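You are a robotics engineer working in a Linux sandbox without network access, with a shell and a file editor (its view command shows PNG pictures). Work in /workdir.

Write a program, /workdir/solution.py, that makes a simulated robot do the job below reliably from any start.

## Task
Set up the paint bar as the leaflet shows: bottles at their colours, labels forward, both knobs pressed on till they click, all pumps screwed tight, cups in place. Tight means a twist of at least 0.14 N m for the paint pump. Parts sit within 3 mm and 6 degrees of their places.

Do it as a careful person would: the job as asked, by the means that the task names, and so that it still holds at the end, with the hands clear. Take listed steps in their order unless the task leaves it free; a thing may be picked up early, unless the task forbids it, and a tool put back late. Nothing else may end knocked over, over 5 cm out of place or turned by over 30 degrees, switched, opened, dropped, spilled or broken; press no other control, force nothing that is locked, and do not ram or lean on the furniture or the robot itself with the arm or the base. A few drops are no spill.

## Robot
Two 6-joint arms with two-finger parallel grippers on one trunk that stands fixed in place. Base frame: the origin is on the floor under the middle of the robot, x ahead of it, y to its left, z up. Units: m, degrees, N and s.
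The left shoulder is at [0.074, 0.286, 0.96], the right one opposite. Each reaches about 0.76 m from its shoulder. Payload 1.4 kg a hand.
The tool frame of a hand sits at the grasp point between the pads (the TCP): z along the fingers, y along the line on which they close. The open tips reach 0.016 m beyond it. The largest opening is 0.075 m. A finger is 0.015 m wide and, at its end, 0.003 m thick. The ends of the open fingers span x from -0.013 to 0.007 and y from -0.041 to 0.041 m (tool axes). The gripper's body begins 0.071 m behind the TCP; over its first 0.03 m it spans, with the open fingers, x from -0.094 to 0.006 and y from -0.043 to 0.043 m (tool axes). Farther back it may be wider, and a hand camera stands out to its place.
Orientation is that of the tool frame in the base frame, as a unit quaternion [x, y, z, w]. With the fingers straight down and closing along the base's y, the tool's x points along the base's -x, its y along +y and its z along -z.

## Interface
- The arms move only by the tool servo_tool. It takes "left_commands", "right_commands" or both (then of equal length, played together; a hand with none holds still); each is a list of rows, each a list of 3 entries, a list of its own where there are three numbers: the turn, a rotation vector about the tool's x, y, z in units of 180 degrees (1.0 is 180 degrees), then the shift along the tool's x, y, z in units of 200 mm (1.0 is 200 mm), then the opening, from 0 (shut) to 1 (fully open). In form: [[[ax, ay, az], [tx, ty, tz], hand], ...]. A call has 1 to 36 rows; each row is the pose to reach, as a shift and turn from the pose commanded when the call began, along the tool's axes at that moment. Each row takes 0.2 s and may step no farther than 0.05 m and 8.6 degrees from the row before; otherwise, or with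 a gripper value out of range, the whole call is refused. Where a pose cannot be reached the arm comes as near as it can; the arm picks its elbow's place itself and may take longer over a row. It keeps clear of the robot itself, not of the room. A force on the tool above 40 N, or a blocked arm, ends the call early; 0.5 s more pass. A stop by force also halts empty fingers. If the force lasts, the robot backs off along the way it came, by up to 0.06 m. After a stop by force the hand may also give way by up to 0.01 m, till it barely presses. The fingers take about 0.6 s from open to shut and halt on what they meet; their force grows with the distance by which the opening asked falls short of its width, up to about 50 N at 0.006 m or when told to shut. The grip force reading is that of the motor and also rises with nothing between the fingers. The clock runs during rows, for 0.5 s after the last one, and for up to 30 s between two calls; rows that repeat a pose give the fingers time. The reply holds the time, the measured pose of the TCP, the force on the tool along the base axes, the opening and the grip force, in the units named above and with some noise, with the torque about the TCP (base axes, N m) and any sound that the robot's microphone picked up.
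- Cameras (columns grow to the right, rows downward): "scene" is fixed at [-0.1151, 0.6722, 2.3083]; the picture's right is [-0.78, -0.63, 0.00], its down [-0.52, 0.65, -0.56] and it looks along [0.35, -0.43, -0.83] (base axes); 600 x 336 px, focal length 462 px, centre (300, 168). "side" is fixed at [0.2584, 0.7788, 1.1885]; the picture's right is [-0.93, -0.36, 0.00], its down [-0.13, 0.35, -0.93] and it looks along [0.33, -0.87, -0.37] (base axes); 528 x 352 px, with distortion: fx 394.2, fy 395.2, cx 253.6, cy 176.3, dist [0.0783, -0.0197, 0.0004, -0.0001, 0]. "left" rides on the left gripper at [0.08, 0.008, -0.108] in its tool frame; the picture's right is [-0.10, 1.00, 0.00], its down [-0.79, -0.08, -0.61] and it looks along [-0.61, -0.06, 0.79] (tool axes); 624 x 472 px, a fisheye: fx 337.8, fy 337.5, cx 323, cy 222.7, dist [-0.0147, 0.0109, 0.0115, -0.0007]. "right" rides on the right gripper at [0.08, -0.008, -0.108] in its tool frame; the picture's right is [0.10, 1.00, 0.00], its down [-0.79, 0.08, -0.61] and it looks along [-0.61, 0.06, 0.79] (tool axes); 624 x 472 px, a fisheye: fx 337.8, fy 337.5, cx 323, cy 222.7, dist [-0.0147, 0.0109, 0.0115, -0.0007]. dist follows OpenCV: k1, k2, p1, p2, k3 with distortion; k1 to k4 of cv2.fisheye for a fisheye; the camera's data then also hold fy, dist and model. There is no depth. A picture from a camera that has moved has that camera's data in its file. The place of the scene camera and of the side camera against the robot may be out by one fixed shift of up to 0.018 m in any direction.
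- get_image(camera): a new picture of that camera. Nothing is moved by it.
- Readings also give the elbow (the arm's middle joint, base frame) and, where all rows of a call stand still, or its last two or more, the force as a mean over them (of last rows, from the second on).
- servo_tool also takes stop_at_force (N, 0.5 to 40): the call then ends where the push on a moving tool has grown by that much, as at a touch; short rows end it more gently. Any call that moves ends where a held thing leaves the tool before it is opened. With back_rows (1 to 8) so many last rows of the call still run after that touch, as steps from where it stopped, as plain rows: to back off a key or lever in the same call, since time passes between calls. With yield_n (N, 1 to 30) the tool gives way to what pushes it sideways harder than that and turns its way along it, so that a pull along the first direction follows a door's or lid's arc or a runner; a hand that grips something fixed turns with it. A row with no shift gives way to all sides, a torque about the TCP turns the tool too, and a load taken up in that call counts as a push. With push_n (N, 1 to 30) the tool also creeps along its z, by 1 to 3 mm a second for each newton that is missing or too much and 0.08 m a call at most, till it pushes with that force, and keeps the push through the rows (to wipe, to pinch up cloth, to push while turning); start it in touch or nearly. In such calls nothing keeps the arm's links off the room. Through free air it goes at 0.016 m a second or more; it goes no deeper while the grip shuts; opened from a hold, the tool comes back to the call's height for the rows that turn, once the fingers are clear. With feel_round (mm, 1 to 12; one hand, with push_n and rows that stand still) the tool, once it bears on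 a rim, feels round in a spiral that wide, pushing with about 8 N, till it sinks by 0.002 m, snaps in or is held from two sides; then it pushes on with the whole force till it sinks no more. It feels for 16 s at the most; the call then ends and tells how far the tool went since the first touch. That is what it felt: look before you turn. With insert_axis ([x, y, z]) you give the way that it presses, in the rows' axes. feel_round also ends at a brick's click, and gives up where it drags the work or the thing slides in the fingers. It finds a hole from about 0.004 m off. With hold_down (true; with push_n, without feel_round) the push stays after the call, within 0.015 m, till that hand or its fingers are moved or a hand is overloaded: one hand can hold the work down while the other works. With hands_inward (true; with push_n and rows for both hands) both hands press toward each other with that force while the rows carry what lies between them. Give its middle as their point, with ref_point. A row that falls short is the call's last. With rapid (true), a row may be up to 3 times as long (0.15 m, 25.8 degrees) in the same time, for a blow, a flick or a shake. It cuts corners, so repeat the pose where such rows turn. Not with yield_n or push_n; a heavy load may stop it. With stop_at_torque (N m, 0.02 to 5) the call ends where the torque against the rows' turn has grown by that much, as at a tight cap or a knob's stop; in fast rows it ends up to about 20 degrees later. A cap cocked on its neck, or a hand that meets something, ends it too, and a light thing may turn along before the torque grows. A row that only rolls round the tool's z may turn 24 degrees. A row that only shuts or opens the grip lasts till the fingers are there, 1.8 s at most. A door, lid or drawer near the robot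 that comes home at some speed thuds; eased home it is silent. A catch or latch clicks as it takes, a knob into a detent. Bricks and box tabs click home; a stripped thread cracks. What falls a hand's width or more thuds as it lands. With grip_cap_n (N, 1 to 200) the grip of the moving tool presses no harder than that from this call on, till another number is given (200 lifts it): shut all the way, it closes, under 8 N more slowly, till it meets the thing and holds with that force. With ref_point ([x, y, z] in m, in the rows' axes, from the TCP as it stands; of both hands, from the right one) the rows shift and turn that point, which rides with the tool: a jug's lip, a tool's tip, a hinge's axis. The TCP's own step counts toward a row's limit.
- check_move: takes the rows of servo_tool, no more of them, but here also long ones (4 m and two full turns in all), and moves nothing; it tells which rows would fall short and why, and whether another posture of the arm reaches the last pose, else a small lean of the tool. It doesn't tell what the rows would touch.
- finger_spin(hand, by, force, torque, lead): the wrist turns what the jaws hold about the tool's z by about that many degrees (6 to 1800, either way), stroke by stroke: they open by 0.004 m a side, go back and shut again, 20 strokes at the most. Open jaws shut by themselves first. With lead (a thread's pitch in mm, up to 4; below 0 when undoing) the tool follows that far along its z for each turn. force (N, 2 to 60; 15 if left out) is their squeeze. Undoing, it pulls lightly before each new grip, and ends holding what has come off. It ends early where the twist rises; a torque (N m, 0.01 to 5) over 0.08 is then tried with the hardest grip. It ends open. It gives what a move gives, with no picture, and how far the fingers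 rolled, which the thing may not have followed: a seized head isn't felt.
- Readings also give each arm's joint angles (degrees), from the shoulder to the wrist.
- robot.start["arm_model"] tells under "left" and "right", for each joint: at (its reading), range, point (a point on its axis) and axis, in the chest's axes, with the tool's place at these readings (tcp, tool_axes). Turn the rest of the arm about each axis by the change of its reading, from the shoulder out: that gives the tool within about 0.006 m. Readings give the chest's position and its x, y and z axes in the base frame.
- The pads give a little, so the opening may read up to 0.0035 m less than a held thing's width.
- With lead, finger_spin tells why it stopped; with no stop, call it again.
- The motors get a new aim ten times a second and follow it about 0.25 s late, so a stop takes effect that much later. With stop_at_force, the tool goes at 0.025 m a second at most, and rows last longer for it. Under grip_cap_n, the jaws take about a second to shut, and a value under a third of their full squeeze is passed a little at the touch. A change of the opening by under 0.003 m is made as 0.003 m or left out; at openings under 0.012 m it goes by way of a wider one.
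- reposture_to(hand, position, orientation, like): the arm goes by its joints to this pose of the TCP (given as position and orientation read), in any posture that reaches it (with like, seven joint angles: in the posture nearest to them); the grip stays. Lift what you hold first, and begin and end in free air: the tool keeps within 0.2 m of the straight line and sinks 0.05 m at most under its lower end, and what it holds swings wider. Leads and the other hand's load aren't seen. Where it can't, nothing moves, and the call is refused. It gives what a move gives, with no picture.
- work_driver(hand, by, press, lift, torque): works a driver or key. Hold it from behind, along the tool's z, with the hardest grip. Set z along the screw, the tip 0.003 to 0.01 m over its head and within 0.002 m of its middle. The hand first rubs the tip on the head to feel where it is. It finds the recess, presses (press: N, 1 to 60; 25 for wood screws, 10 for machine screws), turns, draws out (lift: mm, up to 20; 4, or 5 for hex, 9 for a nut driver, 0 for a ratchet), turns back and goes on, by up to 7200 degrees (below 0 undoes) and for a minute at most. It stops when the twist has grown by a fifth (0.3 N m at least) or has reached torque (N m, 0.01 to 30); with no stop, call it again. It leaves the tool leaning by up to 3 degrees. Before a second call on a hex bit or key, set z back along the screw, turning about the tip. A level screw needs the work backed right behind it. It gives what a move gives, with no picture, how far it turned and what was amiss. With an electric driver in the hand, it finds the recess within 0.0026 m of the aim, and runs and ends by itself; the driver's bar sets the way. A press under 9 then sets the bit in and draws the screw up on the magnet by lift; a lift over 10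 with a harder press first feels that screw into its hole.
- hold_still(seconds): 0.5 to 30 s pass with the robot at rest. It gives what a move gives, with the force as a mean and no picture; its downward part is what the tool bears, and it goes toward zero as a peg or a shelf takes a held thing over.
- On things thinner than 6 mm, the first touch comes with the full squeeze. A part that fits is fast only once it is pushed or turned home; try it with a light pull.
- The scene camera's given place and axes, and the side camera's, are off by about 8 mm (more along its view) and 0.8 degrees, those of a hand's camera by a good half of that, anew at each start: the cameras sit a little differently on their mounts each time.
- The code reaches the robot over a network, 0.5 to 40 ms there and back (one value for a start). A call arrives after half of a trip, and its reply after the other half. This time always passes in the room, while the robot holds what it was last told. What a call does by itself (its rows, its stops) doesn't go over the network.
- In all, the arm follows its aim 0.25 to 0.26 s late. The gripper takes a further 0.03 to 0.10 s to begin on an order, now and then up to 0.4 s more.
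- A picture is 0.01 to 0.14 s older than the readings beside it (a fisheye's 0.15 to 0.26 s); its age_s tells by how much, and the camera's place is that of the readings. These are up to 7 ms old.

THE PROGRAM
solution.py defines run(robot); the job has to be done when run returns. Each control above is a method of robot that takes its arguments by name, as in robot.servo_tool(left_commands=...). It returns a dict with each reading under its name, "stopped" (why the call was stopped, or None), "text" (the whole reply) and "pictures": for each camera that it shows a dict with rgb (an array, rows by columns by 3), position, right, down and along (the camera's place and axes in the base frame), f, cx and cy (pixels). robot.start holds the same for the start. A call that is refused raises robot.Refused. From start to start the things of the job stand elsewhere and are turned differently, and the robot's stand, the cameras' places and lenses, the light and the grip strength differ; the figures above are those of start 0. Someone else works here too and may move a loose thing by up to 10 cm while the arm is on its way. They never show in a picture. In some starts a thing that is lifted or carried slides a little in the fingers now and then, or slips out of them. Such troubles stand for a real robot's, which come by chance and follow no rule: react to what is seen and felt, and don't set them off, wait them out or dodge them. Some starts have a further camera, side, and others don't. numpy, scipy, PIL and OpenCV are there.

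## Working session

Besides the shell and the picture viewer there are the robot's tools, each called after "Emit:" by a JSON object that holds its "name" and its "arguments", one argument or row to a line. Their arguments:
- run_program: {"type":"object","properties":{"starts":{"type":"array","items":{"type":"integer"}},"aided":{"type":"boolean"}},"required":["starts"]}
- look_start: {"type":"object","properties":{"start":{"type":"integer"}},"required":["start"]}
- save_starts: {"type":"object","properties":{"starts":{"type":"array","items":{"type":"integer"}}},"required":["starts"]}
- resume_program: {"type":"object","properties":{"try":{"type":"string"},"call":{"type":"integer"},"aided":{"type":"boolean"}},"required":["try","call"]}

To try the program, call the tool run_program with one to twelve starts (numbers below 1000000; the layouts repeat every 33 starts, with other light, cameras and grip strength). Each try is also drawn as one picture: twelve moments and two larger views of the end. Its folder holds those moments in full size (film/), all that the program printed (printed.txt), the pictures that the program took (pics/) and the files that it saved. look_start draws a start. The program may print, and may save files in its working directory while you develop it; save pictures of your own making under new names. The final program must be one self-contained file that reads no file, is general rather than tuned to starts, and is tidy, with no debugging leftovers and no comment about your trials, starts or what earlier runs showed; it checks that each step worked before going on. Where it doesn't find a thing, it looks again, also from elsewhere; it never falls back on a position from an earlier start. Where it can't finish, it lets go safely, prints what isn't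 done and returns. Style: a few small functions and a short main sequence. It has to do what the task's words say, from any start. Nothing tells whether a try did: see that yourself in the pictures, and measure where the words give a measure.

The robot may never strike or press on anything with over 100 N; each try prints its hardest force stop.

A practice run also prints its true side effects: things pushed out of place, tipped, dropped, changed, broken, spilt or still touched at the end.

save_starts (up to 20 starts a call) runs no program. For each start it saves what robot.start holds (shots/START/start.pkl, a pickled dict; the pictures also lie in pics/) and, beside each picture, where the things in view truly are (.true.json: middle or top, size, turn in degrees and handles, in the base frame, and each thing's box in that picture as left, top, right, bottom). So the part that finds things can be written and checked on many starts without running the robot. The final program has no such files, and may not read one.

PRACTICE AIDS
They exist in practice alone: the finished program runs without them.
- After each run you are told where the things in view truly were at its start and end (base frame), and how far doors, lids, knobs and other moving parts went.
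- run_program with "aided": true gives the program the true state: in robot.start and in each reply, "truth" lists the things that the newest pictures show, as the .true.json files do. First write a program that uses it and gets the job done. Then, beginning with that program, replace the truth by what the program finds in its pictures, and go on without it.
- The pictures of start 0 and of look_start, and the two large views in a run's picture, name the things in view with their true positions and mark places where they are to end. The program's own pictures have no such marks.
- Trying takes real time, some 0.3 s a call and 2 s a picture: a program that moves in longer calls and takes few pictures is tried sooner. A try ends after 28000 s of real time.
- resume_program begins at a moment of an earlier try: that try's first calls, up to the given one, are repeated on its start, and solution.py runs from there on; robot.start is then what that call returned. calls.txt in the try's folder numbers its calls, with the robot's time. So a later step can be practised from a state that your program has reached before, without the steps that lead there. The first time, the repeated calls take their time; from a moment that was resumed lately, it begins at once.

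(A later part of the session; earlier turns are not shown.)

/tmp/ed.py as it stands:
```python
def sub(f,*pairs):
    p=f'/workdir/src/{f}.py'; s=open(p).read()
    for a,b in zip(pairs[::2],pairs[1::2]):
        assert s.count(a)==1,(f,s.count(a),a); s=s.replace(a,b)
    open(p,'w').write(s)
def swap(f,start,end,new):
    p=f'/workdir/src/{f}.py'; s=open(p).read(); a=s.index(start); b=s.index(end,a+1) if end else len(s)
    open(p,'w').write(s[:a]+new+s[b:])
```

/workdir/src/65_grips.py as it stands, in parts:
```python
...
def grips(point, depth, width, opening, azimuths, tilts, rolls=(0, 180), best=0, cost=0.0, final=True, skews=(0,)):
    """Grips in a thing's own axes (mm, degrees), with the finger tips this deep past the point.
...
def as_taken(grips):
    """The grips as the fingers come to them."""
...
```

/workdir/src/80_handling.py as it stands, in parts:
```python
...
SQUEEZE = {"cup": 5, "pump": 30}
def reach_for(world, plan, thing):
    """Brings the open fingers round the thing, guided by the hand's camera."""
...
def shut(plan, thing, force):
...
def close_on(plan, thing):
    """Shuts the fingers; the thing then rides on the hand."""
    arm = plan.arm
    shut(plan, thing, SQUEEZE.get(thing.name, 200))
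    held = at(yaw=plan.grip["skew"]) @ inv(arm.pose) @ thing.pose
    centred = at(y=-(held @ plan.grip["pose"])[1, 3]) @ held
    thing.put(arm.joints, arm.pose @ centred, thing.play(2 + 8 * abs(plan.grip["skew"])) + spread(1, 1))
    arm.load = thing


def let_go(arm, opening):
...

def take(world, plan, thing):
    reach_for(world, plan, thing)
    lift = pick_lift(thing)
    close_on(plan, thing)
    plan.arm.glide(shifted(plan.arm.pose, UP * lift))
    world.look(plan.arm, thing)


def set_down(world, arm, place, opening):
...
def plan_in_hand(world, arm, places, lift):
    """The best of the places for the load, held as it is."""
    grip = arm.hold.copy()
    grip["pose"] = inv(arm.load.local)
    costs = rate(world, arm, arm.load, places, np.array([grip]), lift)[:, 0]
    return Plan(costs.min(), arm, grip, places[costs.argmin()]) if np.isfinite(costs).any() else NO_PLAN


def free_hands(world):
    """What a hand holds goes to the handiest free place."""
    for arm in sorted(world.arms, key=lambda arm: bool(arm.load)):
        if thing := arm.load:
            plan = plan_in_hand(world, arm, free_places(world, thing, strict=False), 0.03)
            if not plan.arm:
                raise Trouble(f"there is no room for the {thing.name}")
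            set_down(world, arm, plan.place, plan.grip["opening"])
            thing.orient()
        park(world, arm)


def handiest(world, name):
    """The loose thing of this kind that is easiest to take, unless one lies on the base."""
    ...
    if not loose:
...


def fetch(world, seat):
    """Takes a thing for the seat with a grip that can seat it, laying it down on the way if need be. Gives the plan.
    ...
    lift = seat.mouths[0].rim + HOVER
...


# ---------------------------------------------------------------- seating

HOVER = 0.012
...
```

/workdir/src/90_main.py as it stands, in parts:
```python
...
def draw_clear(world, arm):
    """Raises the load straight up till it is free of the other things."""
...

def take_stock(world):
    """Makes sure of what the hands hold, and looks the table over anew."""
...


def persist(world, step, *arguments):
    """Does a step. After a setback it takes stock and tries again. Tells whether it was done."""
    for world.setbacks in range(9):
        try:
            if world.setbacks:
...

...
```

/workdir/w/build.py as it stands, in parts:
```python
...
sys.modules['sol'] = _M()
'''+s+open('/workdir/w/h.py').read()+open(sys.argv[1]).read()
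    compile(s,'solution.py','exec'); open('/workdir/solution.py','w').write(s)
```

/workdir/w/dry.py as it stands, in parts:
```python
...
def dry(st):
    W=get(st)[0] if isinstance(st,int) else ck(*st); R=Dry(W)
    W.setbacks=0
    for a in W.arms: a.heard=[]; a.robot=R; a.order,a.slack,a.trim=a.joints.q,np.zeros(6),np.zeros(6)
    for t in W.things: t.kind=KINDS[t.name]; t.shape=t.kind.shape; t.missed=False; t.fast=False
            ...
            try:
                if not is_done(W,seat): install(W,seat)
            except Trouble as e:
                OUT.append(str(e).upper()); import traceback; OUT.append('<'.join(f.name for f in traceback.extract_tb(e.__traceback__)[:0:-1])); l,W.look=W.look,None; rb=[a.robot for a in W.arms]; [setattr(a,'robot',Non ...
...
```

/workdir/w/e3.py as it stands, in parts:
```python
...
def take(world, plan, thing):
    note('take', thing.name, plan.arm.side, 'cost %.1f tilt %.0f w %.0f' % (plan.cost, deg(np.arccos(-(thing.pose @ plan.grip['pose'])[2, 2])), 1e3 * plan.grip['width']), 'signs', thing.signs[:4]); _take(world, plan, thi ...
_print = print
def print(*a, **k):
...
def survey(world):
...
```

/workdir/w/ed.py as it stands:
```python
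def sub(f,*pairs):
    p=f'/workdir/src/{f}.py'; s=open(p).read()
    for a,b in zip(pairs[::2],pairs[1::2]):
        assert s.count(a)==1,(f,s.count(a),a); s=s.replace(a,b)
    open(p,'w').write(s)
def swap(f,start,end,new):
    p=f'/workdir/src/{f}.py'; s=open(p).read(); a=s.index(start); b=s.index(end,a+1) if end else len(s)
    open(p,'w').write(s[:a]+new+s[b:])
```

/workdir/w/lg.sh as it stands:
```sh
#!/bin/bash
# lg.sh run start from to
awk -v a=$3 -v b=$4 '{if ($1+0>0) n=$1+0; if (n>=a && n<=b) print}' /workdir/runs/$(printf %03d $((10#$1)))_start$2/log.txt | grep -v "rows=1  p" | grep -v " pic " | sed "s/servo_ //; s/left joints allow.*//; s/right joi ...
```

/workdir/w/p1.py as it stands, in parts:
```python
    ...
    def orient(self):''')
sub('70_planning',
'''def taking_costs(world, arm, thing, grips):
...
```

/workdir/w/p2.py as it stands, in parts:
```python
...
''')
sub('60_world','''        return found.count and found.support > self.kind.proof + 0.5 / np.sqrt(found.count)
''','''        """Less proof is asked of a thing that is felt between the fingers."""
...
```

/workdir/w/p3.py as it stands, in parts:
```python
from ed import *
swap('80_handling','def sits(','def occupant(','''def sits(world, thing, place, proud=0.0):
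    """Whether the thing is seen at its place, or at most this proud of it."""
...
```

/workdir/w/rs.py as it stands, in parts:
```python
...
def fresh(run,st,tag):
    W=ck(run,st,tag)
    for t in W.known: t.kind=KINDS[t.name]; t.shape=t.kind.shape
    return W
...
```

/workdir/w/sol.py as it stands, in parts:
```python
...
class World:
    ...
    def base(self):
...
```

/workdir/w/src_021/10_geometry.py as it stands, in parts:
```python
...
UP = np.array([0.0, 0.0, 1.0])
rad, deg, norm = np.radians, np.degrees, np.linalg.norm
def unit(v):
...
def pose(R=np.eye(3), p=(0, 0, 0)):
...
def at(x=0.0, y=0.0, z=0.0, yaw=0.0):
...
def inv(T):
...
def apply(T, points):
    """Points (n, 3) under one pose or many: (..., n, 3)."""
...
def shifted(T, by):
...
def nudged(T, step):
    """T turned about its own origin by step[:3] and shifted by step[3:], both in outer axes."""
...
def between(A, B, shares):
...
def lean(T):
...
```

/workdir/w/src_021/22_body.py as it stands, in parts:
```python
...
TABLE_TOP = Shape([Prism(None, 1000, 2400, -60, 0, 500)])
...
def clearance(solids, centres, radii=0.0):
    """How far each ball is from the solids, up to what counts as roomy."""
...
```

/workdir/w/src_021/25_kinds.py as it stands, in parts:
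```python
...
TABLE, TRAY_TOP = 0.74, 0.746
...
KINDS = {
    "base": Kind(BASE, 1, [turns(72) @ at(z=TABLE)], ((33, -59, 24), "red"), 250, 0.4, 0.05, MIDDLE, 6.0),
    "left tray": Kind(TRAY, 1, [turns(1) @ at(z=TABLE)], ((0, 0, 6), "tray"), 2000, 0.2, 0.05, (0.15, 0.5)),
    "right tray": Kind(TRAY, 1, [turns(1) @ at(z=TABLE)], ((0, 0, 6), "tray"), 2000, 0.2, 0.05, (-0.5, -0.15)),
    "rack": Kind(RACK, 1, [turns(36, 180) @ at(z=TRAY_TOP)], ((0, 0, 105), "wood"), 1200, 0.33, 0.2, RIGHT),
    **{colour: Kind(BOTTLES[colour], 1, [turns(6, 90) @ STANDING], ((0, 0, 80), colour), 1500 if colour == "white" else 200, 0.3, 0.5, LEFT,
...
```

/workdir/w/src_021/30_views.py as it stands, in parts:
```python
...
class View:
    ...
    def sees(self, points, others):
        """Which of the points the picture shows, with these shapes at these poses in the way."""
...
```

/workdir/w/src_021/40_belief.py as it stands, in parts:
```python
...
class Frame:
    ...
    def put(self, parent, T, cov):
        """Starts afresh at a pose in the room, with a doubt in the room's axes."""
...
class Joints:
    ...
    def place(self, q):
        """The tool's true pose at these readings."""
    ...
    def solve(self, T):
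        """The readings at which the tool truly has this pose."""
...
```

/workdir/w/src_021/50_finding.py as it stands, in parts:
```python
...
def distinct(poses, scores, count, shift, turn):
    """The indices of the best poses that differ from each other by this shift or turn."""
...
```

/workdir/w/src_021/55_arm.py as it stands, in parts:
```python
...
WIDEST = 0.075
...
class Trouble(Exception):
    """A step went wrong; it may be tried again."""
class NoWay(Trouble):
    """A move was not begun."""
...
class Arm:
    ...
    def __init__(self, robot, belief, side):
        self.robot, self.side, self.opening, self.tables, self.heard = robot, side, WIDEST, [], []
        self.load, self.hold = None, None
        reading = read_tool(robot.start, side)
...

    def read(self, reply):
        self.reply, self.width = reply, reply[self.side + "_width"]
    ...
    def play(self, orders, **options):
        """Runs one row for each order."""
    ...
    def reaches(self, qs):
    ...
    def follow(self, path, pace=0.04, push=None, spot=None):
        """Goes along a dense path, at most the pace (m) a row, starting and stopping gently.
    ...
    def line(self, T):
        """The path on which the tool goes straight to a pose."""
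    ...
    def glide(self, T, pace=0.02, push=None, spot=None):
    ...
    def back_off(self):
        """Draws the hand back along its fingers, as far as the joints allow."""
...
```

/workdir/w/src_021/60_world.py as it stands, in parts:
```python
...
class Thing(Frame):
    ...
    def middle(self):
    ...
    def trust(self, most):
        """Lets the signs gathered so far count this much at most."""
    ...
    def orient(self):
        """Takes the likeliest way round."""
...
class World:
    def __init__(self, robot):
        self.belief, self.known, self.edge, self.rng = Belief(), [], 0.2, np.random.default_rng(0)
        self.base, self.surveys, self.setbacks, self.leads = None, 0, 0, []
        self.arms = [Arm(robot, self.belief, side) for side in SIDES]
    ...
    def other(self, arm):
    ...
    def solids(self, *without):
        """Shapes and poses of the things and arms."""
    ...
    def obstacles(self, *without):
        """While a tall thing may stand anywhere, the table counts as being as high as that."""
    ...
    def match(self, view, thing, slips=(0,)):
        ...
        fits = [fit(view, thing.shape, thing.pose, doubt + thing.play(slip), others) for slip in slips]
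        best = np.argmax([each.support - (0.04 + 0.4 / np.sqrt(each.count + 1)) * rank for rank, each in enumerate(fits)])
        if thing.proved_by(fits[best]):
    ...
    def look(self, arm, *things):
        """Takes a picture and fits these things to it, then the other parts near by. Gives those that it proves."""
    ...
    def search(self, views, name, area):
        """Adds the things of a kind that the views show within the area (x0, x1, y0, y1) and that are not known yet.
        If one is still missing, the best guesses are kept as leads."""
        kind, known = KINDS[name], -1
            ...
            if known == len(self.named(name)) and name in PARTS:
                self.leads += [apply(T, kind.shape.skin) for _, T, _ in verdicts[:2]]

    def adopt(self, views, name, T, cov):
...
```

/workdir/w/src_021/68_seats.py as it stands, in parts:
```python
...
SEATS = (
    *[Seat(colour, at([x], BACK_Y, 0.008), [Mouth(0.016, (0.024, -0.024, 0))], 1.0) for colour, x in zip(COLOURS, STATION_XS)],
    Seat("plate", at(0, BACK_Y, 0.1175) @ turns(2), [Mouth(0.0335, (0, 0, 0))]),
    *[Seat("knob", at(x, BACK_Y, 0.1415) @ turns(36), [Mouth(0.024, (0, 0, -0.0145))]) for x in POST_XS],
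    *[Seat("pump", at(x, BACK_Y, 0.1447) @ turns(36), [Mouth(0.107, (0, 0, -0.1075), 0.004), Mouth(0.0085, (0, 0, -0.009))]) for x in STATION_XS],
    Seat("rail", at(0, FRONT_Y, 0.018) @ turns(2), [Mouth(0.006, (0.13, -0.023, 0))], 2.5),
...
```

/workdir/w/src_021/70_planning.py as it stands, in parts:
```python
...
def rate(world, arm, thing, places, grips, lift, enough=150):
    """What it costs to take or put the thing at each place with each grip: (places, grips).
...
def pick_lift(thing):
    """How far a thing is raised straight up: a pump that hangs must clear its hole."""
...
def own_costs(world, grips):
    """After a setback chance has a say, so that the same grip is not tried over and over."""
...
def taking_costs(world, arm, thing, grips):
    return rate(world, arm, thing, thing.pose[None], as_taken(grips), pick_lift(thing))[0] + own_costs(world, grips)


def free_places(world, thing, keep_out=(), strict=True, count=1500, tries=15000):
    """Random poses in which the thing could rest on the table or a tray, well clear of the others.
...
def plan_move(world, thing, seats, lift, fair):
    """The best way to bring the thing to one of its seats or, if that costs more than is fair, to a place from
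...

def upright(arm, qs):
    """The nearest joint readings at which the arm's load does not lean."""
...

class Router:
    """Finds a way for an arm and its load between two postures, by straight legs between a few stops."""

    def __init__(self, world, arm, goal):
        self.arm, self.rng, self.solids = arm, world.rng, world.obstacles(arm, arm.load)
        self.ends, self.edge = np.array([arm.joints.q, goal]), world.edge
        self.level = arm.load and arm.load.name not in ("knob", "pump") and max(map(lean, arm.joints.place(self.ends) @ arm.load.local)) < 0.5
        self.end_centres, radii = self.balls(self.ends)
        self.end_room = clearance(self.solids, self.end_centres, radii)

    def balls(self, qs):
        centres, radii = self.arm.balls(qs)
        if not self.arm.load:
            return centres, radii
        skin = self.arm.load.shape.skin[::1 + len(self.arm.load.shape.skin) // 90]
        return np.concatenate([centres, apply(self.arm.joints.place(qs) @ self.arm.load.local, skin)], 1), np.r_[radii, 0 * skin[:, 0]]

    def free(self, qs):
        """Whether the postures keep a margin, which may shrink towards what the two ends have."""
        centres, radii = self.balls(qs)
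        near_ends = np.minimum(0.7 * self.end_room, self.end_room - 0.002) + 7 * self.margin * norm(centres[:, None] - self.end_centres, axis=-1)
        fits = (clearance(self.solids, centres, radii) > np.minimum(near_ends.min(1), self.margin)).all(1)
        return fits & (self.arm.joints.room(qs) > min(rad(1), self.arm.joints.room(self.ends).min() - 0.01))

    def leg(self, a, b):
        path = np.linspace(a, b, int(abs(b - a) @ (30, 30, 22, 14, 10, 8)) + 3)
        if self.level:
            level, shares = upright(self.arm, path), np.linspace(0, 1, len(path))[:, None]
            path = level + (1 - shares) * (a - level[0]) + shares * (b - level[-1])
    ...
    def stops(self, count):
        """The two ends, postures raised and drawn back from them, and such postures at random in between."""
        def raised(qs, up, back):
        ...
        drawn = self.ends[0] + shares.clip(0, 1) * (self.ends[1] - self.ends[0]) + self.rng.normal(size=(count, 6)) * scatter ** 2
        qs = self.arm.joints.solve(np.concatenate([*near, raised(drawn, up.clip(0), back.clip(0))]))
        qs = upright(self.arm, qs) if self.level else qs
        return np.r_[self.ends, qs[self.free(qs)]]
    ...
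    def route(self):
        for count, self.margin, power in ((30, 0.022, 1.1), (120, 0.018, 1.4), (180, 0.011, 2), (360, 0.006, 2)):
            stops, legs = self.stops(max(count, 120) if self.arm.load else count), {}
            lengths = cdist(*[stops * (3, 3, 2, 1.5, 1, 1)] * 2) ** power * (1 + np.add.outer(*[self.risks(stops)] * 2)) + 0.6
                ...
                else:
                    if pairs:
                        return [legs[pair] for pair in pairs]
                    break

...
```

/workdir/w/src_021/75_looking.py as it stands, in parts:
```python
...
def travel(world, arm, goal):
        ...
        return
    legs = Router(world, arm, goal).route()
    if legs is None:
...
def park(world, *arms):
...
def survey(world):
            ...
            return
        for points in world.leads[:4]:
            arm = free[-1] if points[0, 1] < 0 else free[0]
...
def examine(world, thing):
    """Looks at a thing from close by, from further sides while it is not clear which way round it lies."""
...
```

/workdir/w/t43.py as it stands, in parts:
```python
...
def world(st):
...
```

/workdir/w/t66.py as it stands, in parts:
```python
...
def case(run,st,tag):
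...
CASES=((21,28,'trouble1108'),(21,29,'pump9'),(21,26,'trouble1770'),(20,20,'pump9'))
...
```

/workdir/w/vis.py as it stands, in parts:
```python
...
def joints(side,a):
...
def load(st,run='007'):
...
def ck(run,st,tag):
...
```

```bash
cd /workdir/w; W=200 ./lg.sh 21 30 1535 1602 | grep -v "^[0-9]* t=.* l rows" | cut -c1-200 | head -50; cat ../src/50_finding.py | sed -n 1,62p
```

```text
# look 1536 r bas 0.67/55(1) cup 0.39/27!(2) blu 0.18/12!(1) red 0.56/15(2) pla 0.36/41!(3) kno 0.81/13(1) pum 0.54/64(1) pum 0.59/63(0)
# dip [0. 0.] [ 0.2 -0.9 -7.3]
# look 1543 l bas 0.64/166(1) cup 0.34/10!(1) blu 0.53/28(1) red 0.67/9(1) yel 0.64/10(0) whi 0.45/10!(2) pla 0.53/14(1) rai 0.43/106(1) cup 0.61/21(0) cup 0.72/22(0) kno 0.65/18(1) pum 0.48/19(0)
# look 1545 r bas 0.65/50(0) cup 0.68/11(12) blu 0.15/12!(1) red 0.56/15(2) pla 0.36/41!(2) kno 0.80/13(1) pum 0.52/64(1) pum 0.57/64(0)
# sits 8.2 cup true [-32.5 -28.6 38. ] yaw -171 tilt 0 z [0.762, 0.795] | mine [-41.1 -21.5 45.5] yaw 120.2 tilt 4.6
# look 1549 l bas 0.62/197(0) cup 0.21/28!(6) blu 0.49/26(1) red 0.70/10(2) yel 0.59/11(0) whi 0.44/16(1) pla 0.58/19(1) rai 0.40/120(1) cup 0.64/22(0) cup 0.66/21(0) kno 0.68/8!(3) kno 0.66/19(1) pum
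# look 1551 r bas 0.65/51(0) cup 0.51/22(10) blu 0.23/12!(1) red 0.52/15(1) pla 0.37/41!(2) kno 0.84/13(2) pum 0.48/64(1) pum 0.57/64(0)
# look 1555 l bas 0.54/189(2) cup 0.26/28!(7) blu 0.49/27(0) red 0.63/11(3) yel 0.52/19(0) whi 0.53/16(0) pla 0.42/19!(1) rai 0.42/121(0) cup 0.64/22(0) cup 0.61/21(0) kno 0.70/18(4) pum 0.40/9!(0)
# look 1557 r bas 0.66/50(1) cup 0.52/22(2) blu 0.32/12!(0) red 0.55/15(1) pla 0.33/41!(2) kno 0.76/13(1) pum 0.45/64(1) pum 0.56/64(0)
# look 1561 l bas 0.55/166(1) cup 0.31/27!(11) blu 0.50/23(1) red 0.58/12(2) yel 0.46/19(0) whi 0.50/17(0) pla 0.51/19(2) rai 0.42/120(0) cup 0.54/22(1) cup 0.56/22(0) kno 0.65/18(3)
# look 1563 r bas 0.70/48(1) cup 0.47/25(5) blu 0.27/12!(1) red 0.50/15(1) pla 0.33/41!(2) kno 0.82/13(1) pum 0.45/64(0) pum 0.56/64(0)
# SETBACK the left arm has met something | review < follow < _f < glide < settle < stir_in < lower_in < insert < install
# [trouble1567] call 1567 t=2182 cpu=113
# look 1569 l cup 0.29/26!(14) blu 0.50/23(1) red 0.42/12!(2) yel 0.46/20(1) whi 0.49/18(1) pla 0.54/19(1) rai 0.42/111(0) cup 0.36/15!(1) cup 0.42/19!(0) kno 0.49/10!(5) kno 0.69/17(4)
1571 t=2189.7 r rows=22 p=[ 267.9 -471.7 1029.9] F=[0.5, -0.1, -0.5] w=75.0 err=[ 1.1 1.9 -0.1] 0.2 
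1574 t=2192.2 r rows=6 p=[ 374.5 -384.6 1018.7] F=[-0.6, 0.2, 0.1] w=75.0 err=[ 1.4 -1. 0.3] 0.5 
1577 t=2196.2 r rows=14 p=[ 333.4 -172.3 1000.6] F=[0.9, 0.2, 0.1] w=75.0 err=[ 1.7 2.4 -0.9] 0.5 
1580 t=2198.9 r rows=7 p=[ 233.4 -93.9 1031.4] F=[0.4, -1.0, -1.1] w=75.0 err=[-0.2 -0.7 1.4] 0.7 
1583 t=2201.6 r rows=7 p=[ 345.1 23.5 1028. ] F=[0.6, -1.4, -0.6] w=75.0 err=[-2.6 0.7 0.4] 0.3 
1586 t=2204.9 r rows=10 p=[ 458.8 -121.7 1007.2] F=[0.0, 0.1, 0.3] w=75.0 err=[1.9 1.2 0.6] 0.2 
1589 t=2208.6 r rows=12 p=[ 519.1 -441.2 1016.7] F=[-0.7, 0.5, -0.4] w=75.0 err=[0.8 0.6 0.9] 0.5 
1592 t=2211.1 r rows=6 p=[ 399.4 -517.1 1036.2] F=[1.3, -0.3, 0.7] w=75.0 err=[ 1.5 0.3 -3.7] 0.1 
1595 t=2215.0 r rows=13 p=[ 298.2 -553.6 1012.1] F=[-0.8, 1.1, -0.5] w=75.0 err=[-0.8 0.4 0.2] 0.3 
1598 t=2217.1 r rows=4 p=[ 264.9 -472.1 1029.5] F=[-0.7, -0.8, -0.8] w=75.0 err=[-1.9 1.5 -0.5] 0.3 
# missing []
# SETBACK there is no room for the cup | free_hands < fetch < install
# [trouble1598] call 1598 t=2217 cpu=115
# look 1600 l cup 0.04/23!(4) blu 0.47/23(1) red 0.47/12(3) yel 0.46/19(0) whi 0.51/17(1) pla 0.59/19(1) rai 0.45/112(0) cup 0.45/17!(0) cup 0.37/19!(1) kno 0.66/10(3) kno 0.73/17(4)
# ---------------------------------------------------------------- finding things

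def probes(shape, T):
    """Points that should show the shape's paints, points round it that should not, and their weights."""
    rng, inside, outside = np.random.default_rng(0), {}, []
    for prism in (*shape.solids, *shape.marks):
        if prism.paint in (None, "steel"):
            continue
        low = max(prism.z0, prism.z1 - 0.004) if prism.crisp else prism.z0
        points = np.c_[prism.middle + 0.75 * prism.half * rng.uniform(-1, 1, (40, 2)), rng.uniform(low, prism.z1, 40)]
        for mark in shape.marks if prism.crisp else ():
            if mark.round:
                points = points[norm(points[:, :2] - mark.middle, axis=1) > mark.corner + 0.002]
        inside.setdefault(prism.paint, []).extend(points[:int(4 + 16 / len(shape.solids) ** 2 + 80 * (2 * prism.half.max() + prism.z1 - low))])
        ring = np.concatenate([prism.ring(z, 0.007) for z in (low, (low + prism.z1) / 2, prism.z1)])
        ring = rng.permutation(ring[shape.distance(ring) > 0.006]) if len(ring) else ring
        outside += [(point, PAINT[prism.paint]) for point in ring[:int(5 + 24 / len(shape.solids) ** 2 + 120 * prism.half.max())]]
    rows = [(point, PAINT[paint], 1 / len(points) / len(inside)) for paint, points in inside.items() for point in points]
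    rows += [(point, paint, -0.7 / len(outside)) for point, paint in outside]
    points, paints, weights = map(np.array, zip(*rows))
    return apply(T, points), paints, weights


def agreement(views, points, paints):
    votes, shown = np.sum([view.votes(points.astype(np.float32), paints) for view in views], 0)
    return votes / (shown + 0.3)


def distinct(poses, scores, count, shift, turn):
    """The indices of the best poses that differ from each other by this shift or turn."""
    kept, left = [], np.argsort(-scores)
    while len(left) and len(kept) < count:
        kept.append(left[0])
        same_turn = (np.einsum("nij,ij->n", poses[left, :3, :3], poses[left[0], :3, :3]) - 1) / 2 > np.cos(turn)
        left = left[~same_turn | (norm(poses[left, :3, 3] - poses[left[0], :3, 3], axis=1) > shift)]
    return kept


def hunches(views, kind, rests, spots, count, riders):
    """Poses near the spots (x, y) at which the pictures' colours suit this kind of thing and what rides on it."""
    points, paints, weights = map(np.concatenate, zip(probes(kind.shape, np.eye(4)), *(probes(*rider) for rider in riders[:5])))
    keys, rng = apply(rests, np.array(kind.key[0]) / 1e3), np.random.default_rng(0)
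    hits = agreement(views, np.c_[spots, np.full(len(spots), keys[0, 2])], PAINT[kind.key[1]])
    seeds = spots[[k for k in np.argsort(-hits)[:kind.seeds] if hits[k] > 0.15]]
    poses = (at(*seeds.T)[:, None] @ shifted(rests, keys * (-1, -1, 0))).reshape(-1, 4, 4)
    jitter = np.r_[rad([kind.lean ** 2 / 6, kind.lean ** 2 / 6, 3 + kind.lean]), 0.003, 0.003, min(kind.lean, 3) / 2e3]
    for share, keep in ((4, 2500), (1, 6 * count), (1, 4 * count), (1, 3 * count), (1, 2 * count), (1, count)):
        if not len(poses):
            break
        scores = agreement(views, apply(poses, points[::share]), paints[::share]) @ weights[::share]
        poses = poses[np.argsort(-scores)[:keep] if share > 1 else distinct(poses, scores, keep, 0.014, rad(40))]
        if share == 1 and keep > count:
            steps = rng.normal(size=(24, 6)) * jitter * keep / count / 4 * (np.arange(24) > 0)[:, None]
            poses = nudged(np.tile(poses, (24, 1, 1)), np.repeat(steps, len(poses), 0))
    return poses


def label_sign(view, T, others):
    """Above zero where the bottle's front shows print, below where it is plain."""
    points = apply(T, np.stack(grid(np.linspace(-0.012, 0.012, 7), [-0.024], np.linspace(0.04, 0.072, 14)), 1))
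    facing, seen = -T[:3, 1] @ unit(view.camera[:3, 3] - points[0]), view.sees(points, others).reshape(7, 14).all(1)
    if facing < 0.2 or seen.sum() < 3:
```

```bash
cd /workdir/w; grep -n "def clearance" -A12 ../src/20_shapes.py; grep -n "def sees" -A8 ../src/30_views.py; cat ../src/00_head.py; cat h.py | cut -c1-200
```

```text
42:    def sees(self, points, others):
43-        """Which of the points the picture shows, with these shapes at these poses in the way."""
44-        seen = self.shows(self.pixels(points))
45-        seen[seen] = unhidden(self.camera[:3, 3], points[seen], others)
46-        return seen
47-
48-    def colours(self, pixels):
49-        flat = pixels.reshape(len(pixels), -1, 2).astype(np.float32)
50-        found = cv2.remap(self.rgb, flat, None, cv2.INTER_LINEAR, borderMode=cv2.BORDER_REPLICATE)
"""Sets up the paint bar in the leaflet's order: bottles, neck plate, knobs, pumps, cup rail, cups."""
from collections import namedtuple
from functools import cached_property

import cv2
import numpy as np
from scipy.sparse.csgraph import dijkstra
from scipy.spatial.distance import cdist
from scipy.spatial.transform import Rotation

cv2.setNumThreads(1)



# ---- dev harness
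import os, pickle, time, sys, traceback
np.set_printoptions(suppress=True, linewidth=170, precision=1)
for _v in list(globals().values()):
    if isinstance(_v, type) and _v.__module__ == '<run_path>': _v.__module__ = 'sol'
START = int(os.getcwd().split('start')[-1].split('_')[0])
class Spy:
    def __init__(s, robot, n=0): s.r, s.start, s.n, s.t, s.truth, s.f = robot, robot.start, n, robot.start.get('t', 0), robot.start.get('truth', []), open('log.txt', 'w')
    def __getattr__(s, name):
        if name == 'Refused': return s.r.Refused
        def call(**k):
            r = getattr(s.r, name)(**k); s.n += 1; s.t = r.get('t', s.t); s.last = r
            if r.get('truth'): s.truth = r['truth']
            side = 'left' if 'left_commands' in k or k.get('hand') == 'left' else 'right'
            if name == 'servo_tool': FR.append((side, k[side + '_commands'], read_tool(r, side), r.get('stopped'), r[side + '_contact_force'], r[side + '_ft_torque'], dict(CTX)))
            if name == 'get_image': s.f.write(f"{s.n} pic {k['camera']}\n")
            else:
                extra = ' '.join(l for l in r['text'].split('\n') if l and not l.startswith(('left', 'right', 'chest', 't:', 'truth', '{', ' ', 'stopped')))[:400]
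                s.f.write(f"{s.n} t={s.t:.1f} {name[:6]} {side[0]} rows={len(k.get(side + '_commands', []))} {({a: b for a, b in k.items() if 'commands' not in a}) or ''} p={1e3 * np.array(r[side + '_
            s.f.flush(); return r
        return call
def say(*a):
    print(*a); SPY.f.write('## ' + ' '.join(map(str, a)) + '\n')
def note(*a): SPY.f.write('#  ' + ' '.join(map(str, a)) + '\n')
def save(world, tag, loud=True):
    for a in world.arms: a.robot = None
    pickle.dump((world, SPY.n), open(f'ck_{tag}.pkl', 'wb'))
    for a in world.arms: a.robot = SPY
    pickle.dump(FR, open('fr.pkl', 'wb')); note(f'[{tag}] call {SPY.n} t={SPY.t:.0f} cpu={time.process_time():.0f}')
    if loud: print(f'{tag[:2]}{SPY.n}', end=' ')
def begin(robot):
    """A fresh world, or the one saved at the moment that is resumed (named in /workdir/w/resume.txt)."""
    global SPY
    if robot.start.get('t', 0) < 1:
        SPY = Spy(robot); FR.append({s: read_tool(robot.start, s) for s in SIDES}); return World(SPY)
    class U(pickle.Unpickler):
        def find_class(s, m, n): return globals()[n] if n in globals() and not m.startswith(('numpy', 'scipy')) else super().find_class(m, n)
    world, n = U(open(dict(l.split() for l in open('/workdir/w/resume.txt'))[str(START)], 'rb')).load(); SPY = Spy(robot, n)
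    for a in world.arms: a.robot = SPY
    for t in world.known: t.kind = KINDS[t.name]; t.shape = t.kind.shape
    return world
def true_of(world, thing):
    """The truth entry nearest to a thing, and the belief's error against the base (mm, base axes)."""
    B = [t for t in SPY.truth if 'base' in t['name']]
    m = [t for t in SPY.truth if thing.name in t['name'] and (thing.name != 'cup' or 'rail' not in t['name'])]
    if not B or not m: return None
    TB = at(*B[0]['centre'][:2], B[0]['foot_top_z'][0], rad(B[0]['yaw'])); mine = apply(inv(world.base.pose), thing.middle)
    t = min(m, key=lambda t: norm(apply(inv(TB), np.array(t['centre'])) - mine)); c = apply(inv(TB), np.array(t['centre']))
    return f"{thing.name} true {1e3 * c} yaw {wrap(t['yaw'] - B[0]['yaw'], 360):.0f} tilt {t['tilt']} z {t['foot_top_z']} | mine {1e3 * mine} yaw {deg(heading(inv(world.base.pose) @ thing.pose)):.1f} 
_match, _look, FOUND = World.match, World.look, []
def _m(self, view, thing, slips=(0,)):
    global VIEW; VIEW = view; before = thing.pose; f = _match(self, view, thing, slips); FOUND.append((thing, f, before)); return f
def _l(self, arm, *things):
    FOUND.clear(); state = pickle.dumps([(t.name, t.pose, self.belief.doubt(t.slope(t.pose[:3, 3]) - arm.camera.slope(t.pose[:3, 3]))) for t in self.things]); r = _look(self, arm, *things); v = VIEW
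    pickle.dump((v.rgb, v.free, v.dist, v.focal, v.middle, v.table, v.camera, [(t.name, t.pose) for t in self.things], state, [(b.centres, b.radii) for b, _ in v.screens], arm.pose, arm.width), open(f
    note('look', SPY.n, arm.side[0], ' '.join('%s %.2f/%d%s(%.0f)' % (t.name[:3], f.support, f.count, '' if t.proved_by(f) else '!', 1e3 * norm(gap(b, f.pose)[3:])) for t, f, b in FOUND if f.count and
    return r
World.match, World.look = _m, _l
_follow, FR, CTX = Arm.follow, [], {}
def _f(self, path, pace=0.04, push=None, spot=None):
    CTX.update(load=self.load and (self.load.name, self.load.local), push=push, aim=path[-1]); n = SPY.n
    try: _follow(self, path, pace, push, spot)
    finally:
        CTX.clear(); g = gap(forward(self.side, path[-1]), forward(self.side, self.joints.q))
        if SPY.n > n: SPY.f.seek(SPY.f.tell() - 1); SPY.f.write(f" err={1e3 * g[3:]} {deg(norm(g[:3])):.1f} {'' if push is None else 'P%s' % push}\n")
Arm.follow = _f
```

```bash
cd /workdir/w; grep -n "def clearance" -A12 ../src/*.py | cut -d- -f3- | head -14; cat > _p.py <<'EOF'
from ed import *
# router with explicit ends and load
swap('70_planning','def upright(arm, qs):','    def free(self, qs):','''class Router:
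    """Finds a way for an arm between two postures, by straight legs between a few stops; with a load, in the given grip."""

    def __init__(self, world, arm, ends, load, grip):
        self.arm, self.rng, self.solids = arm, world.rng, world.obstacles(arm, load)
        self.ends, self.edge, self.load, self.grip = np.array(ends), world.edge, load, grip
        self.level = load and load.name not in ("knob", "pump") and lean(self.carried(self.ends)).max() < 0.5
        self.end_centres, radii = self.balls(self.ends)
        self.end_room = clearance(self.solids, self.end_centres, radii)

    def carried(self, qs):
        return self.arm.joints.place(qs) @ inv(self.grip["pose"])

    def upright(self, qs):
        """The nearest joint readings at which the load does not lean."""
        axis = self.carried(qs)[..., :3, 2]
        turn = unit(np.cross(axis, UP)) * np.arccos(np.clip(axis[..., 2:], -1, 1))
        return self.arm.joints.solve(nudged(self.arm.joints.place(qs), np.concatenate([turn, 0 * turn], -1)))

    def balls(self, qs):
        if not self.load:
            return self.arm.balls(qs)
        (centres, radii), skin = self.arm.balls(qs, self.grip["width"]), self.load.shape.skin[::1 + len(self.load.shape.skin) // 90]
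        return np.concatenate([centres, apply(self.carried(qs), skin)], 1), np.r_[radii, 0 * skin[:, 0]]

''')
sub('70_planning',
'level, shares = upright(self.arm, path),','level, shares = self.upright(path),',
'qs = upright(self.arm, qs) if self.level','qs = self.upright(qs) if self.level',
'''        if not self.arm.load:
            return np.zeros(len(qs))
        x, _, z = apply(self.arm.joints.place(qs) @ self.arm.load.local, self.arm.load.shape.centre).T''','''        if not self.load:
            return np.zeros(len(qs))
        x, _, z = apply(self.carried(qs), self.load.shape.centre).T''',
'max(count, 120) if self.arm.load else count','max(count, 120) if self.load else count',
'''    return rate(world, arm, thing, thing.pose[None], as_taken(grips), pick_lift(thing))[0] + own_costs(world, grips)
''','''    """Grips that are like those already tried in this step cost more."""
    tried = sum(norm((thing.pose @ grips["pose"] - tool)[:, :3] * (1, 1, 1, 20), axis=(1, 2)) < 0.7 for tool in world.tried)
    return rate(world, arm, thing, thing.pose[None], as_taken(grips), pick_lift(thing))[0] + own_costs(world, grips) + 2.5 * tried
''')
sub('75_looking','Router(world, arm, goal).route()','Router(world, arm, (arm.joints.q, goal), arm.load, arm.load and arm.as_held()).route()',
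'world.leads[:4]','world.leads[:6]')
sub('55_arm','''    def read(self, reply):''','''    def as_held(self):
        """The grip on the load as it is seen to be."""
        grip = self.hold.copy()
        grip["pose"] = inv(self.load.local)
        return grip

    def read(self, reply):''')
sub('60_world','''        self.base, self.surveys, self.setbacks, self.leads = None, 0, 0, []''','''        self.base, self.surveys, self.setbacks, self.leads, self.tried = None, 0, 0, [], []''',
'(0.04 + 0.4 / np.sqrt(each.count + 1)) * rank','(0.04 + 0.2 / np.sqrt(each.count + 1) + 2 / (each.count + 1)) * rank',
'''If one is still missing, the best guesses are kept as leads."""''','''If one is still missing, the best guesses and some blind spots are kept as leads."""''',
'''in verdicts[:2]]
''','''in verdicts[:2]] + self.blind_spots(views, name, 2)

    def blind_spots(self, views, name, count):
        """Patches that the views show poorly, near where a thing of this kind was lost or is laid out."""
        lost = [each.pose[:2, 3] for each in self.known if each.name == name and each.lost]
        home, others = lost[0] if lost else (0.55, self.base.pose[1, 3] + np.mean(KINDS[name].sides)), self.solids(*self.arms)
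        points = np.c_[self.rng.normal((np.clip(home[0], 0.35, 0.65), home[1]), 0.1, (120, 2)), np.full(120, TRAY_TOP + 0.012)]
        points = points[(points[:, 0] > self.edge) & (points[:, 0] < 0.76) & (clearance(others, points) > 0.003)]
        worths = sum(view.sees(points, view.screens + others) / norm(view.camera[:3, 3] - points, axis=1) ** 4 for view in views)
        worst = distinct(pose(p=points), -worths, count, 0.15, 1)
        return [points[norm(points - points[k], axis=1) < 0.05] for k in worst]
''')
sub('80_handling','''    arm = plan.arm
    shut(plan, thing, SQUEEZE.get(thing.name, 200))
    held = at(yaw=plan.grip["skew"]) @ inv(arm.pose) @ thing.pose
''','''    arm, swung = plan.arm, plan.arm.pose @ at(yaw=-plan.grip["skew"])
    shut(plan, thing, SQUEEZE.get(thing.name, 200))
    held = inv(swung if plan.grip["skew"] else arm.pose) @ thing.pose
''',
'''def take(world, plan, thing):
    reach_for(world, plan, thing)
    lift = pick_lift(thing)
    close_on(plan, thing)
    plan.arm.glide(shifted(plan.arm.pose, UP * lift))
    world.look(plan.arm, thing)
''','''def take(world, plan, thing, height=0.03):
    """Picks the thing up, provided that it can then be carried to this height over the plan's place."""
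    arm, lift = plan.arm, pick_lift(thing)
    world.tried.append(thing.pose @ plan.grip["pose"])
    park(world, world.other(arm))
    ends = arm.joints.solve(shifted(np.array([thing.pose, plan.place]), np.outer((lift, height), UP)) @ plan.grip["pose"])
    if not Router(world, arm, ends, thing, plan.grip).route():
        raise NoWay(f"there is no way to carry the {thing.name}")
    reach_for(world, plan, thing)
    close_on(plan, thing)
    arm.glide(shifted(arm.pose, UP * lift))
    world.look(arm, thing)
''',
'''    grip = arm.hold.copy()
    grip["pose"] = inv(arm.load.local)
    costs''','''    grip = arm.as_held()
    costs''')
EOF
python _p.py
```

```text
../src/22_body.py:59:def clearance(solids, centres, radii=0.0):
    """How far each ball is from the solids, up to what counts as roomy."""
    flat, reach = centres.reshape(-1, 3), np.broadcast_to(radii, centres.shape[:-1]).ravel()
    free = np.full(len(flat), ROOMY)
    for shape, T in solids:
        near = np.flatnonzero(abs(flat[:, 2] - apply(T, shape.centre)[2]) < abs(T[2, :3]) @ shape.half + reach + ROOMY)
        local = apply(inv(T), flat[near])
        close = (abs(local - shape.centre) - shape.half).max(1) < reach[near] + free[near]
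        if close.any():
            near = near[close]
            free[near] = np.minimum(free[near], shape.distance(local[close]) - reach[near])
    return free.reshape(centres.shape[:-1])
```

```bash
cd /workdir/w; cat > _p.py <<'EOF'
from ed import *
sub('00_head','from functools','from contextlib import suppress\nfrom functools')
swap('80_handling','def free_hands(world):','def handiest(','''def let_down(world, arm):
    """Lowers the load on the spot till it or the hand is just over something, and lets go."""
    path = arm.line(shifted(arm.pose, UP * (TABLE - arm.pose[2, 3])))
    balls = Router(world, arm, path[[0, -1]], arm.load, arm.as_held()).balls(path)
    room = clearance([*world.solids(arm, arm.load), (TABLE_TOP, at(world.edge, 0, TABLE))], *balls).min(1)
    arm.follow(path[np.logical_and.accumulate((room > min(room[0], 0.002) - 0.002) & arm.reaches(path))], 0.01)
    let_go(arm, arm.hold["opening"])


def put_away(world, arm):
    """Brings the load to the handiest free place. Where that fails time and again, it is let down on the spot."""
    for _ in range(3):
        plan = plan_in_hand(world, arm, free_places(world, arm.load, strict=False), 0.03)
        if plan.arm:
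            with suppress(NoWay):
                return set_down(world, arm, plan.place, plan.grip["opening"])
    if world.setbacks < 3 or arm.load.middle[0] < world.edge + 0.02:
        raise Trouble(f"there is no room for the {arm.load.name}")
    let_down(world, arm)


def free_hands(world):
    for arm in sorted(world.arms, key=lambda arm: bool(arm.load)):
        if thing := arm.load:
            put_away(world, arm)
            thing.orient()
        park(world, arm)


''')
swap('80_handling','def fetch(world, seat):','# ---------------------------------------------------------------- seating','''def take_for(world, thing, seat, fair):
    """Takes the thing by the best plan whose ways are free. Gives the plan, and whether it leads to the seat."""
    lift = seat.mouths[0].rim + HOVER
    for _ in range(5):
        plan, final = plan_move(world, thing, world.base.pose @ seat.poses, lift, fair)
        if plan.arm:
            with suppress(NoWay):
                take(world, plan, thing, lift if final else 0.03)
                return plan, final
    raise Trouble(f"there is no way to take the {thing.name}")


def fetch(world, seat):
    """Takes a thing for the seat with a grip that can seat it, laying it down on the way if need be. Gives the plan.
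    After every other setback, a thing that is still in the hand is tried as it is held."""
    for arm in world.arms:
        if arm.load and arm.load.name == seat.name and arm.hold["final"] and world.setbacks % 2:
            arm.load.orient()
            plan = plan_in_hand(world, arm, world.base.pose @ seat.poses, seat.mouths[0].rim + HOVER)
            if plan.cost < 12 and not len(arm.load.doubtful_faces):
                return plan
    if any(arm.load for arm in world.arms):
        free_hands(world)
    thing = handiest(world, seat.name)
    for fair in (7, 8, 10, 14, 30):
        if len(thing.doubtful_faces) or thing.name in ("knob", "pump"):
            examine(world, thing)
        plan, final = take_for(world, thing, seat, fair)
        if final:
            return plan
        set_down(world, plan.arm, plan.place, plan.grip["opening"])
    raise Trouble(f"there is no way to seat the {thing.name}")


''')
swap('90_main','def take_stock(world):','def persist(','''def check_load(world, arm):
    """Makes sure of what the hand holds. Where it is not seen where it is thought to be, it is sought where it was gripped."""
    thing = arm.load
    if arm.width < 0.002:
        thing.lost = True
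        return let_go(arm, WIDEST / 2)
    if thing not in world.look(arm, thing) and world.setbacks > 1:
        thing.put(arm.joints, arm.pose @ inv(arm.hold["pose"]), thing.play(4))
        thing.trust(0.1)
        world.look(arm, thing)
    draw_clear(world, arm)


def take_stock(world):
    """Gets the hands clear, and looks the table over anew."""
    for arm in world.arms:
        if arm.load:
            check_load(world, arm)
        elif clearance(world.obstacles(arm), *arm.balls()).min() < 0.003:
            arm.back_off()
    survey(world)


''')
sub('90_main','''Tells whether it was done."""
    for world''','''Tells whether it was done."""
    world.tried = []
    for world''')
EOF
python _p.py; sed -i 's/^def take(world, plan, thing):/def take(world, plan, thing, *h):/; s/_take(world, plan, thing)/_take(world, plan, thing, *h)/' e3.py; python - <<'EOF'
s=open('/workdir/w/rs.py').read()
s=s.replace("    W=ck(run,st,tag)\n","    W=ck(run,st,tag); W.tried=[]\n"); open('/workdir/w/rs.py','w').write(s)
s=open('/workdir/w/dry.py').read()
s=s.replace("W.setbacks=0\n","W.setbacks=0; W.tried=[]\n",1).replace("            try:\n                if not is_done","            try:\n                W.tried=[]\n                if not is_done"); open('/workdir/w/dry.py','w').write(s)
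s=open('/workdir/w/h.py').read()
s=s.replace("    for a in world.arms: a.robot = SPY\n    for t in world.known","    world.tried = []\n    for a in world.arms: a.robot = SPY\n    for t in world.known"); open('/workdir/w/h.py','w').write(s)
EOF
(timeout 560 python dry.py 21:28:pump9 21:29:pump9 8 > /tmp/d1.txt 2>&1 &); timeout 560 python dry.py 21:21:survey 22 13; cat /tmp/d1.txt
```

```text
21:21:survey ba:l35.4/t29/w16 wh:l1.9/t45/w22 ye:l1.4/t30/w22 re:l2.4/t59/w22 bl:l1.7/t29/w22 pl:r1.8/t20/w42 kn:r4.3/t36/w18 kn:l0.8/t15/w0 kn:r2.6/t25/w18 kn:r0.8/t15/w0 pu:r2.0/t40/w33 (l160) (l210) (l160) (l200) pu:r1.9/t40/w33 (l130) (l210) (l150) (l210) pu:r5.7/t52/w6 pu:r3.1/t20/w33 (r140) (r150) (r150) (l130) (l140) NO PUMP IS TO BE SEEN handiest<fetch<install ra:l3.4/t45/w32 cu:l2.1/t47/w38 cu:l2.2/t47/w38 cu:l2.3/t46/w38 cu:l2.4/t45/w38 | sim 1102 s, 560 calls, cpu 51
22 ba:r2.0/t29/w16 wh:l3.6/t60/w22 ye:l1.6/t29/w22 re:l1.7/t44/w22 bl:l1.9/t45/w22 pl:r1.7/t19/w42 kn:r1.9/t31/w18 kn:l0.9/t15/w0 kn:r2.2/t37/w18 kn:r0.8/t10/w0 pu:r2.8/t42/w33 pu:r3.2/t20/w33 (r150) (r150) (r150) (l130) (l150) pu:r3.5/t11/w18 pu:r2.7/t10/w33 (r150) (r200) (r160) (r200) pu:r4.0/t39/w6 pu:r3.1/t20/w33 (r150) (r200) (r160) (r200) pu:r6.9/t53/w6 pu:r2.5/t50/w33 (r110) (r160) (r200) (r160) (r200) ra:l3.0/t45/w32 cu:l2.6/t46/w38 cu:l2.0/t45/w38 cu:l2.1/t30/w38 cu:l2.1/t45/w38 | sim 1377 s, 708 calls, cpu 91
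13 ba:l1.5/t0/w16 wh:l1.8/t45/w22 ye:l1.9/t29/w22 re:l3.9/t59/w22 bl:l1.9/t29/w22 pl:l2.9/t30/w42 kn:r3.1/t9/w29 kn:r5.0/t0/w18 kn:l0.8/t10/w0 kn:r13.5/t49/w18 kn:l1.3/t39/w18 kn:l0.9/t15/w0 pu:l2.4/t60/w33 (l140) (l210) (l150) (l210) pu:r3.0/t15/w21 pu:r2.6/t20/w33 (l230) (l200) (l160) (l200) pu:r3.4/t29/w6 pu:r2.7/t10/w33 (l230) (l200) (l160) (l200) pu:r7.8/t43/w21 pu:r2.8/t41/w33 (l190) (l200) (l160) (l200) ra:l3.7/t29/w6 cu:l1.8/t30/w38 cu:l2.3/t46/w38 cu:l2.5/t14/w38 cu:l2.6/t30/w38 | sim 1460 s, 718 calls, cpu 93
21:28:pump9 kn:l0.8/t15/w0 kn:r0.8/t15/w0 (l140) (l110) (r150) pu:r8.2/t39/w21 pu:r2.1/t50/w33 (r100) (r160) (r190) (r170) (r190) ra:l3.6/t45/w32 cu:l2.1/t45/w38 cu:l2.1/t45/w38 cu:l2.1/t30/w38 cu:l2.4/t14/w38 | sim 547 s, 274 calls, cpu 34
21:29:pump9 kn:l0.9/t15/w0 kn:r0.8/t10/w0 (l120) (r150) (r160) pu:r8.9/t59/w6 THE RIGHT ARM FINDS NO FREE WAY travel<set_down<fetch<install ra:l4.6/t14/w6 cu:l2.5/t45/w38 cu:l2.1/t45/w38 cu:l2.1/t29/w38 cu:l2.2/t29/w38 | sim 343 s, 173 calls, cpu 29
8 ra:l1.7/t30/w46 ba:r1.9/t0/w16 wh:l1.8/t44/w22 ye:l1.4/t30/w22 re:l2.9/t60/w22 bl:l1.9/t44/w22 pl:r1.7/t10/w42 kn:r2.6/t13/w18 kn:l0.9/t15/w0 kn:r2.7/t46/w18 kn:r0.8/t10/w0 pu:r1.9/t30/w33 (l140) (l150) (l150) (r140) (r150) pu:r3.3/t13/w6 pu:r2.5/t20/w33 (r160) (r200) (r160) (r200) pu:r3.3/t42/w18 pu:r4.8/t41/w33 (r200) (r200) (r160) (r200) pu:r5.3/t54/w6 pu:r2.2/t50/w33 (r220) (r220) (r180) (r200) ra:l3.1/t44/w32 cu:l2.5/t45/w38 cu:l2.1/t45/w38 cu:l2.1/t29/w38 cu:l2.1/t30/w38 | sim 1399 s, 711 calls, cpu 87
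```

```bash
cd /workdir/w; cat > _p.py <<'EOF'
from ed import *
sub('70_planning','''"""The two ends, postures raised and drawn back from them, and such postures at random in between."""''',
'''"""The two ends, postures raised and drawn back from them, such postures at random in between, and the arm's last stops."""''',
'''        qs = self.arm.joints.solve(np.concatenate([*near, raised(drawn, up.clip(0), back.clip(0))]))
''','''        qs = np.r_[self.arm.joints.solve(np.concatenate([*near, raised(drawn, up.clip(0), back.clip(0))])), self.arm.stops]
''',
'''                    if pairs:
''','''                    if pairs:
                        self.arm.stops = np.r_[stops[way[1:-1]], self.arm.stops][:12]
''')
sub('55_arm','self.load, self.hold = None, None','self.load, self.hold, self.stops = None, None, np.zeros((0, 6))')
EOF
python _p.py; sed -i 's/W.tried=\[\]$/W.tried=[]; [setattr(a,"stops",np.zeros((0,6))) for a in W.arms]/' rs.py; sed -i 's/for a in W.arms: a.heard=\[\];/for a in W.arms: a.stops=np.zeros((0,6)); a.heard=[];/' dry.py; sed -i 's/^    world.tried = \[\]$/    world.tried = []; [setattr(a, "stops", np.zeros((0, 6))) for a in world.arms]/' h.py
cat > t67.py <<'EOF'
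from dry import *
import t66,vis
for c in [t66.CASES[int(k)] for k in sys.argv[1:]]:
  for seed in range(4):
    W0,arm,t=t66.case(*c); vis.ck=lambda *a:W0; import dry as D; D.ck=vis.ck; W,R=dry(('a',)); W.rng=np.random.default_rng(seed); OUT.clear(); t0=time.time()
    try: p=fetch(W,SEATS[10]); OUT.append('ok')
    except Trouble as e: OUT.append(str(e).upper())
    print(c[1],seed,' '.join(OUT),'tried',len(W.tried),'%.0fs'%(time.time()-t0),flush=True)
EOF
(timeout 560 python t67.py 0 2 > /tmp/d1.txt 2>&1 &); timeout 560 python t67.py 1 3; sleep 20; cat /tmp/d1.txt
```

```text
29 0 pu:r9.1/t59/w6 pu:r2.8/t41/w33 ok tried 2 11s
29 1 pu:r9.8/t60/w6 pu:r3.3/t31/w33 ok tried 3 24s
29 2 pu:r16.1/t59/w6 pu:r3.0/t41/w33 ok tried 5 29s
29 3 pu:r19.1/t58/w6 pu:r2.8/t41/w33 ok tried 6 32s
20 0 pu:r6.6/t30/w6 pu:r3.1/t11/w33 ok tried 2 10s
20 1 pu:r6.2/t30/w6 pu:r3.2/t13/w33 ok tried 2 12s
20 2 pu:r7.3/t30/w6 pu:r3.0/t10/w33 ok tried 2 24s
20 3 pu:r6.7/t30/w6 pu:r2.8/t20/w33 ok tried 2 9s
28 0 pu:r8.2/t39/w21 pu:r2.1/t50/w33 ok tried 2 8s
28 1 pu:r8.6/t39/w21 pu:r2.2/t50/w33 ok tried 2 7s
28 2 pu:r8.8/t39/w21 pu:r2.5/t40/w33 ok tried 2 5s
28 3 pu:r8.5/t39/w21 pu:r2.1/t50/w33 ok tried 2 6s
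Traceback (most recent call last):
  File "/workdir/w/t67.py", line 6, in <module>
    try: p=fetch(W,SEATS[10]); OUT.append('ok')
           ~~~~~^^^^^^^^^^^^^
  File "<string>", line 1908, in fetch
  File "<string>", line 1888, in take_for
  File "<string>", line 1819, in take
  File "/workdir/w/dry.py", line 33, in reach_for
    plan.arm.robot.width=plan.grip['width']; OUT.append('%s:%s%.1f/t%d/w%d'%(thing.name[:2],plan.arm.side[0],plan.cost,deg(np.arccos(-(thing.pose@plan.grip['pose'])[2,2])),1e3*plan.grip['width'])); _reach(world,plan,thing)
                                                                                                                                                                                                      ~~~~~~^^^^^^^^^^^^^^^^^^
  File "<string>", line 1773, in reach_for
  File "<string>", line 1679, in set_fingers
TypeError: unsupported operand type(s) for -: 'float' and 'NoneType'
```

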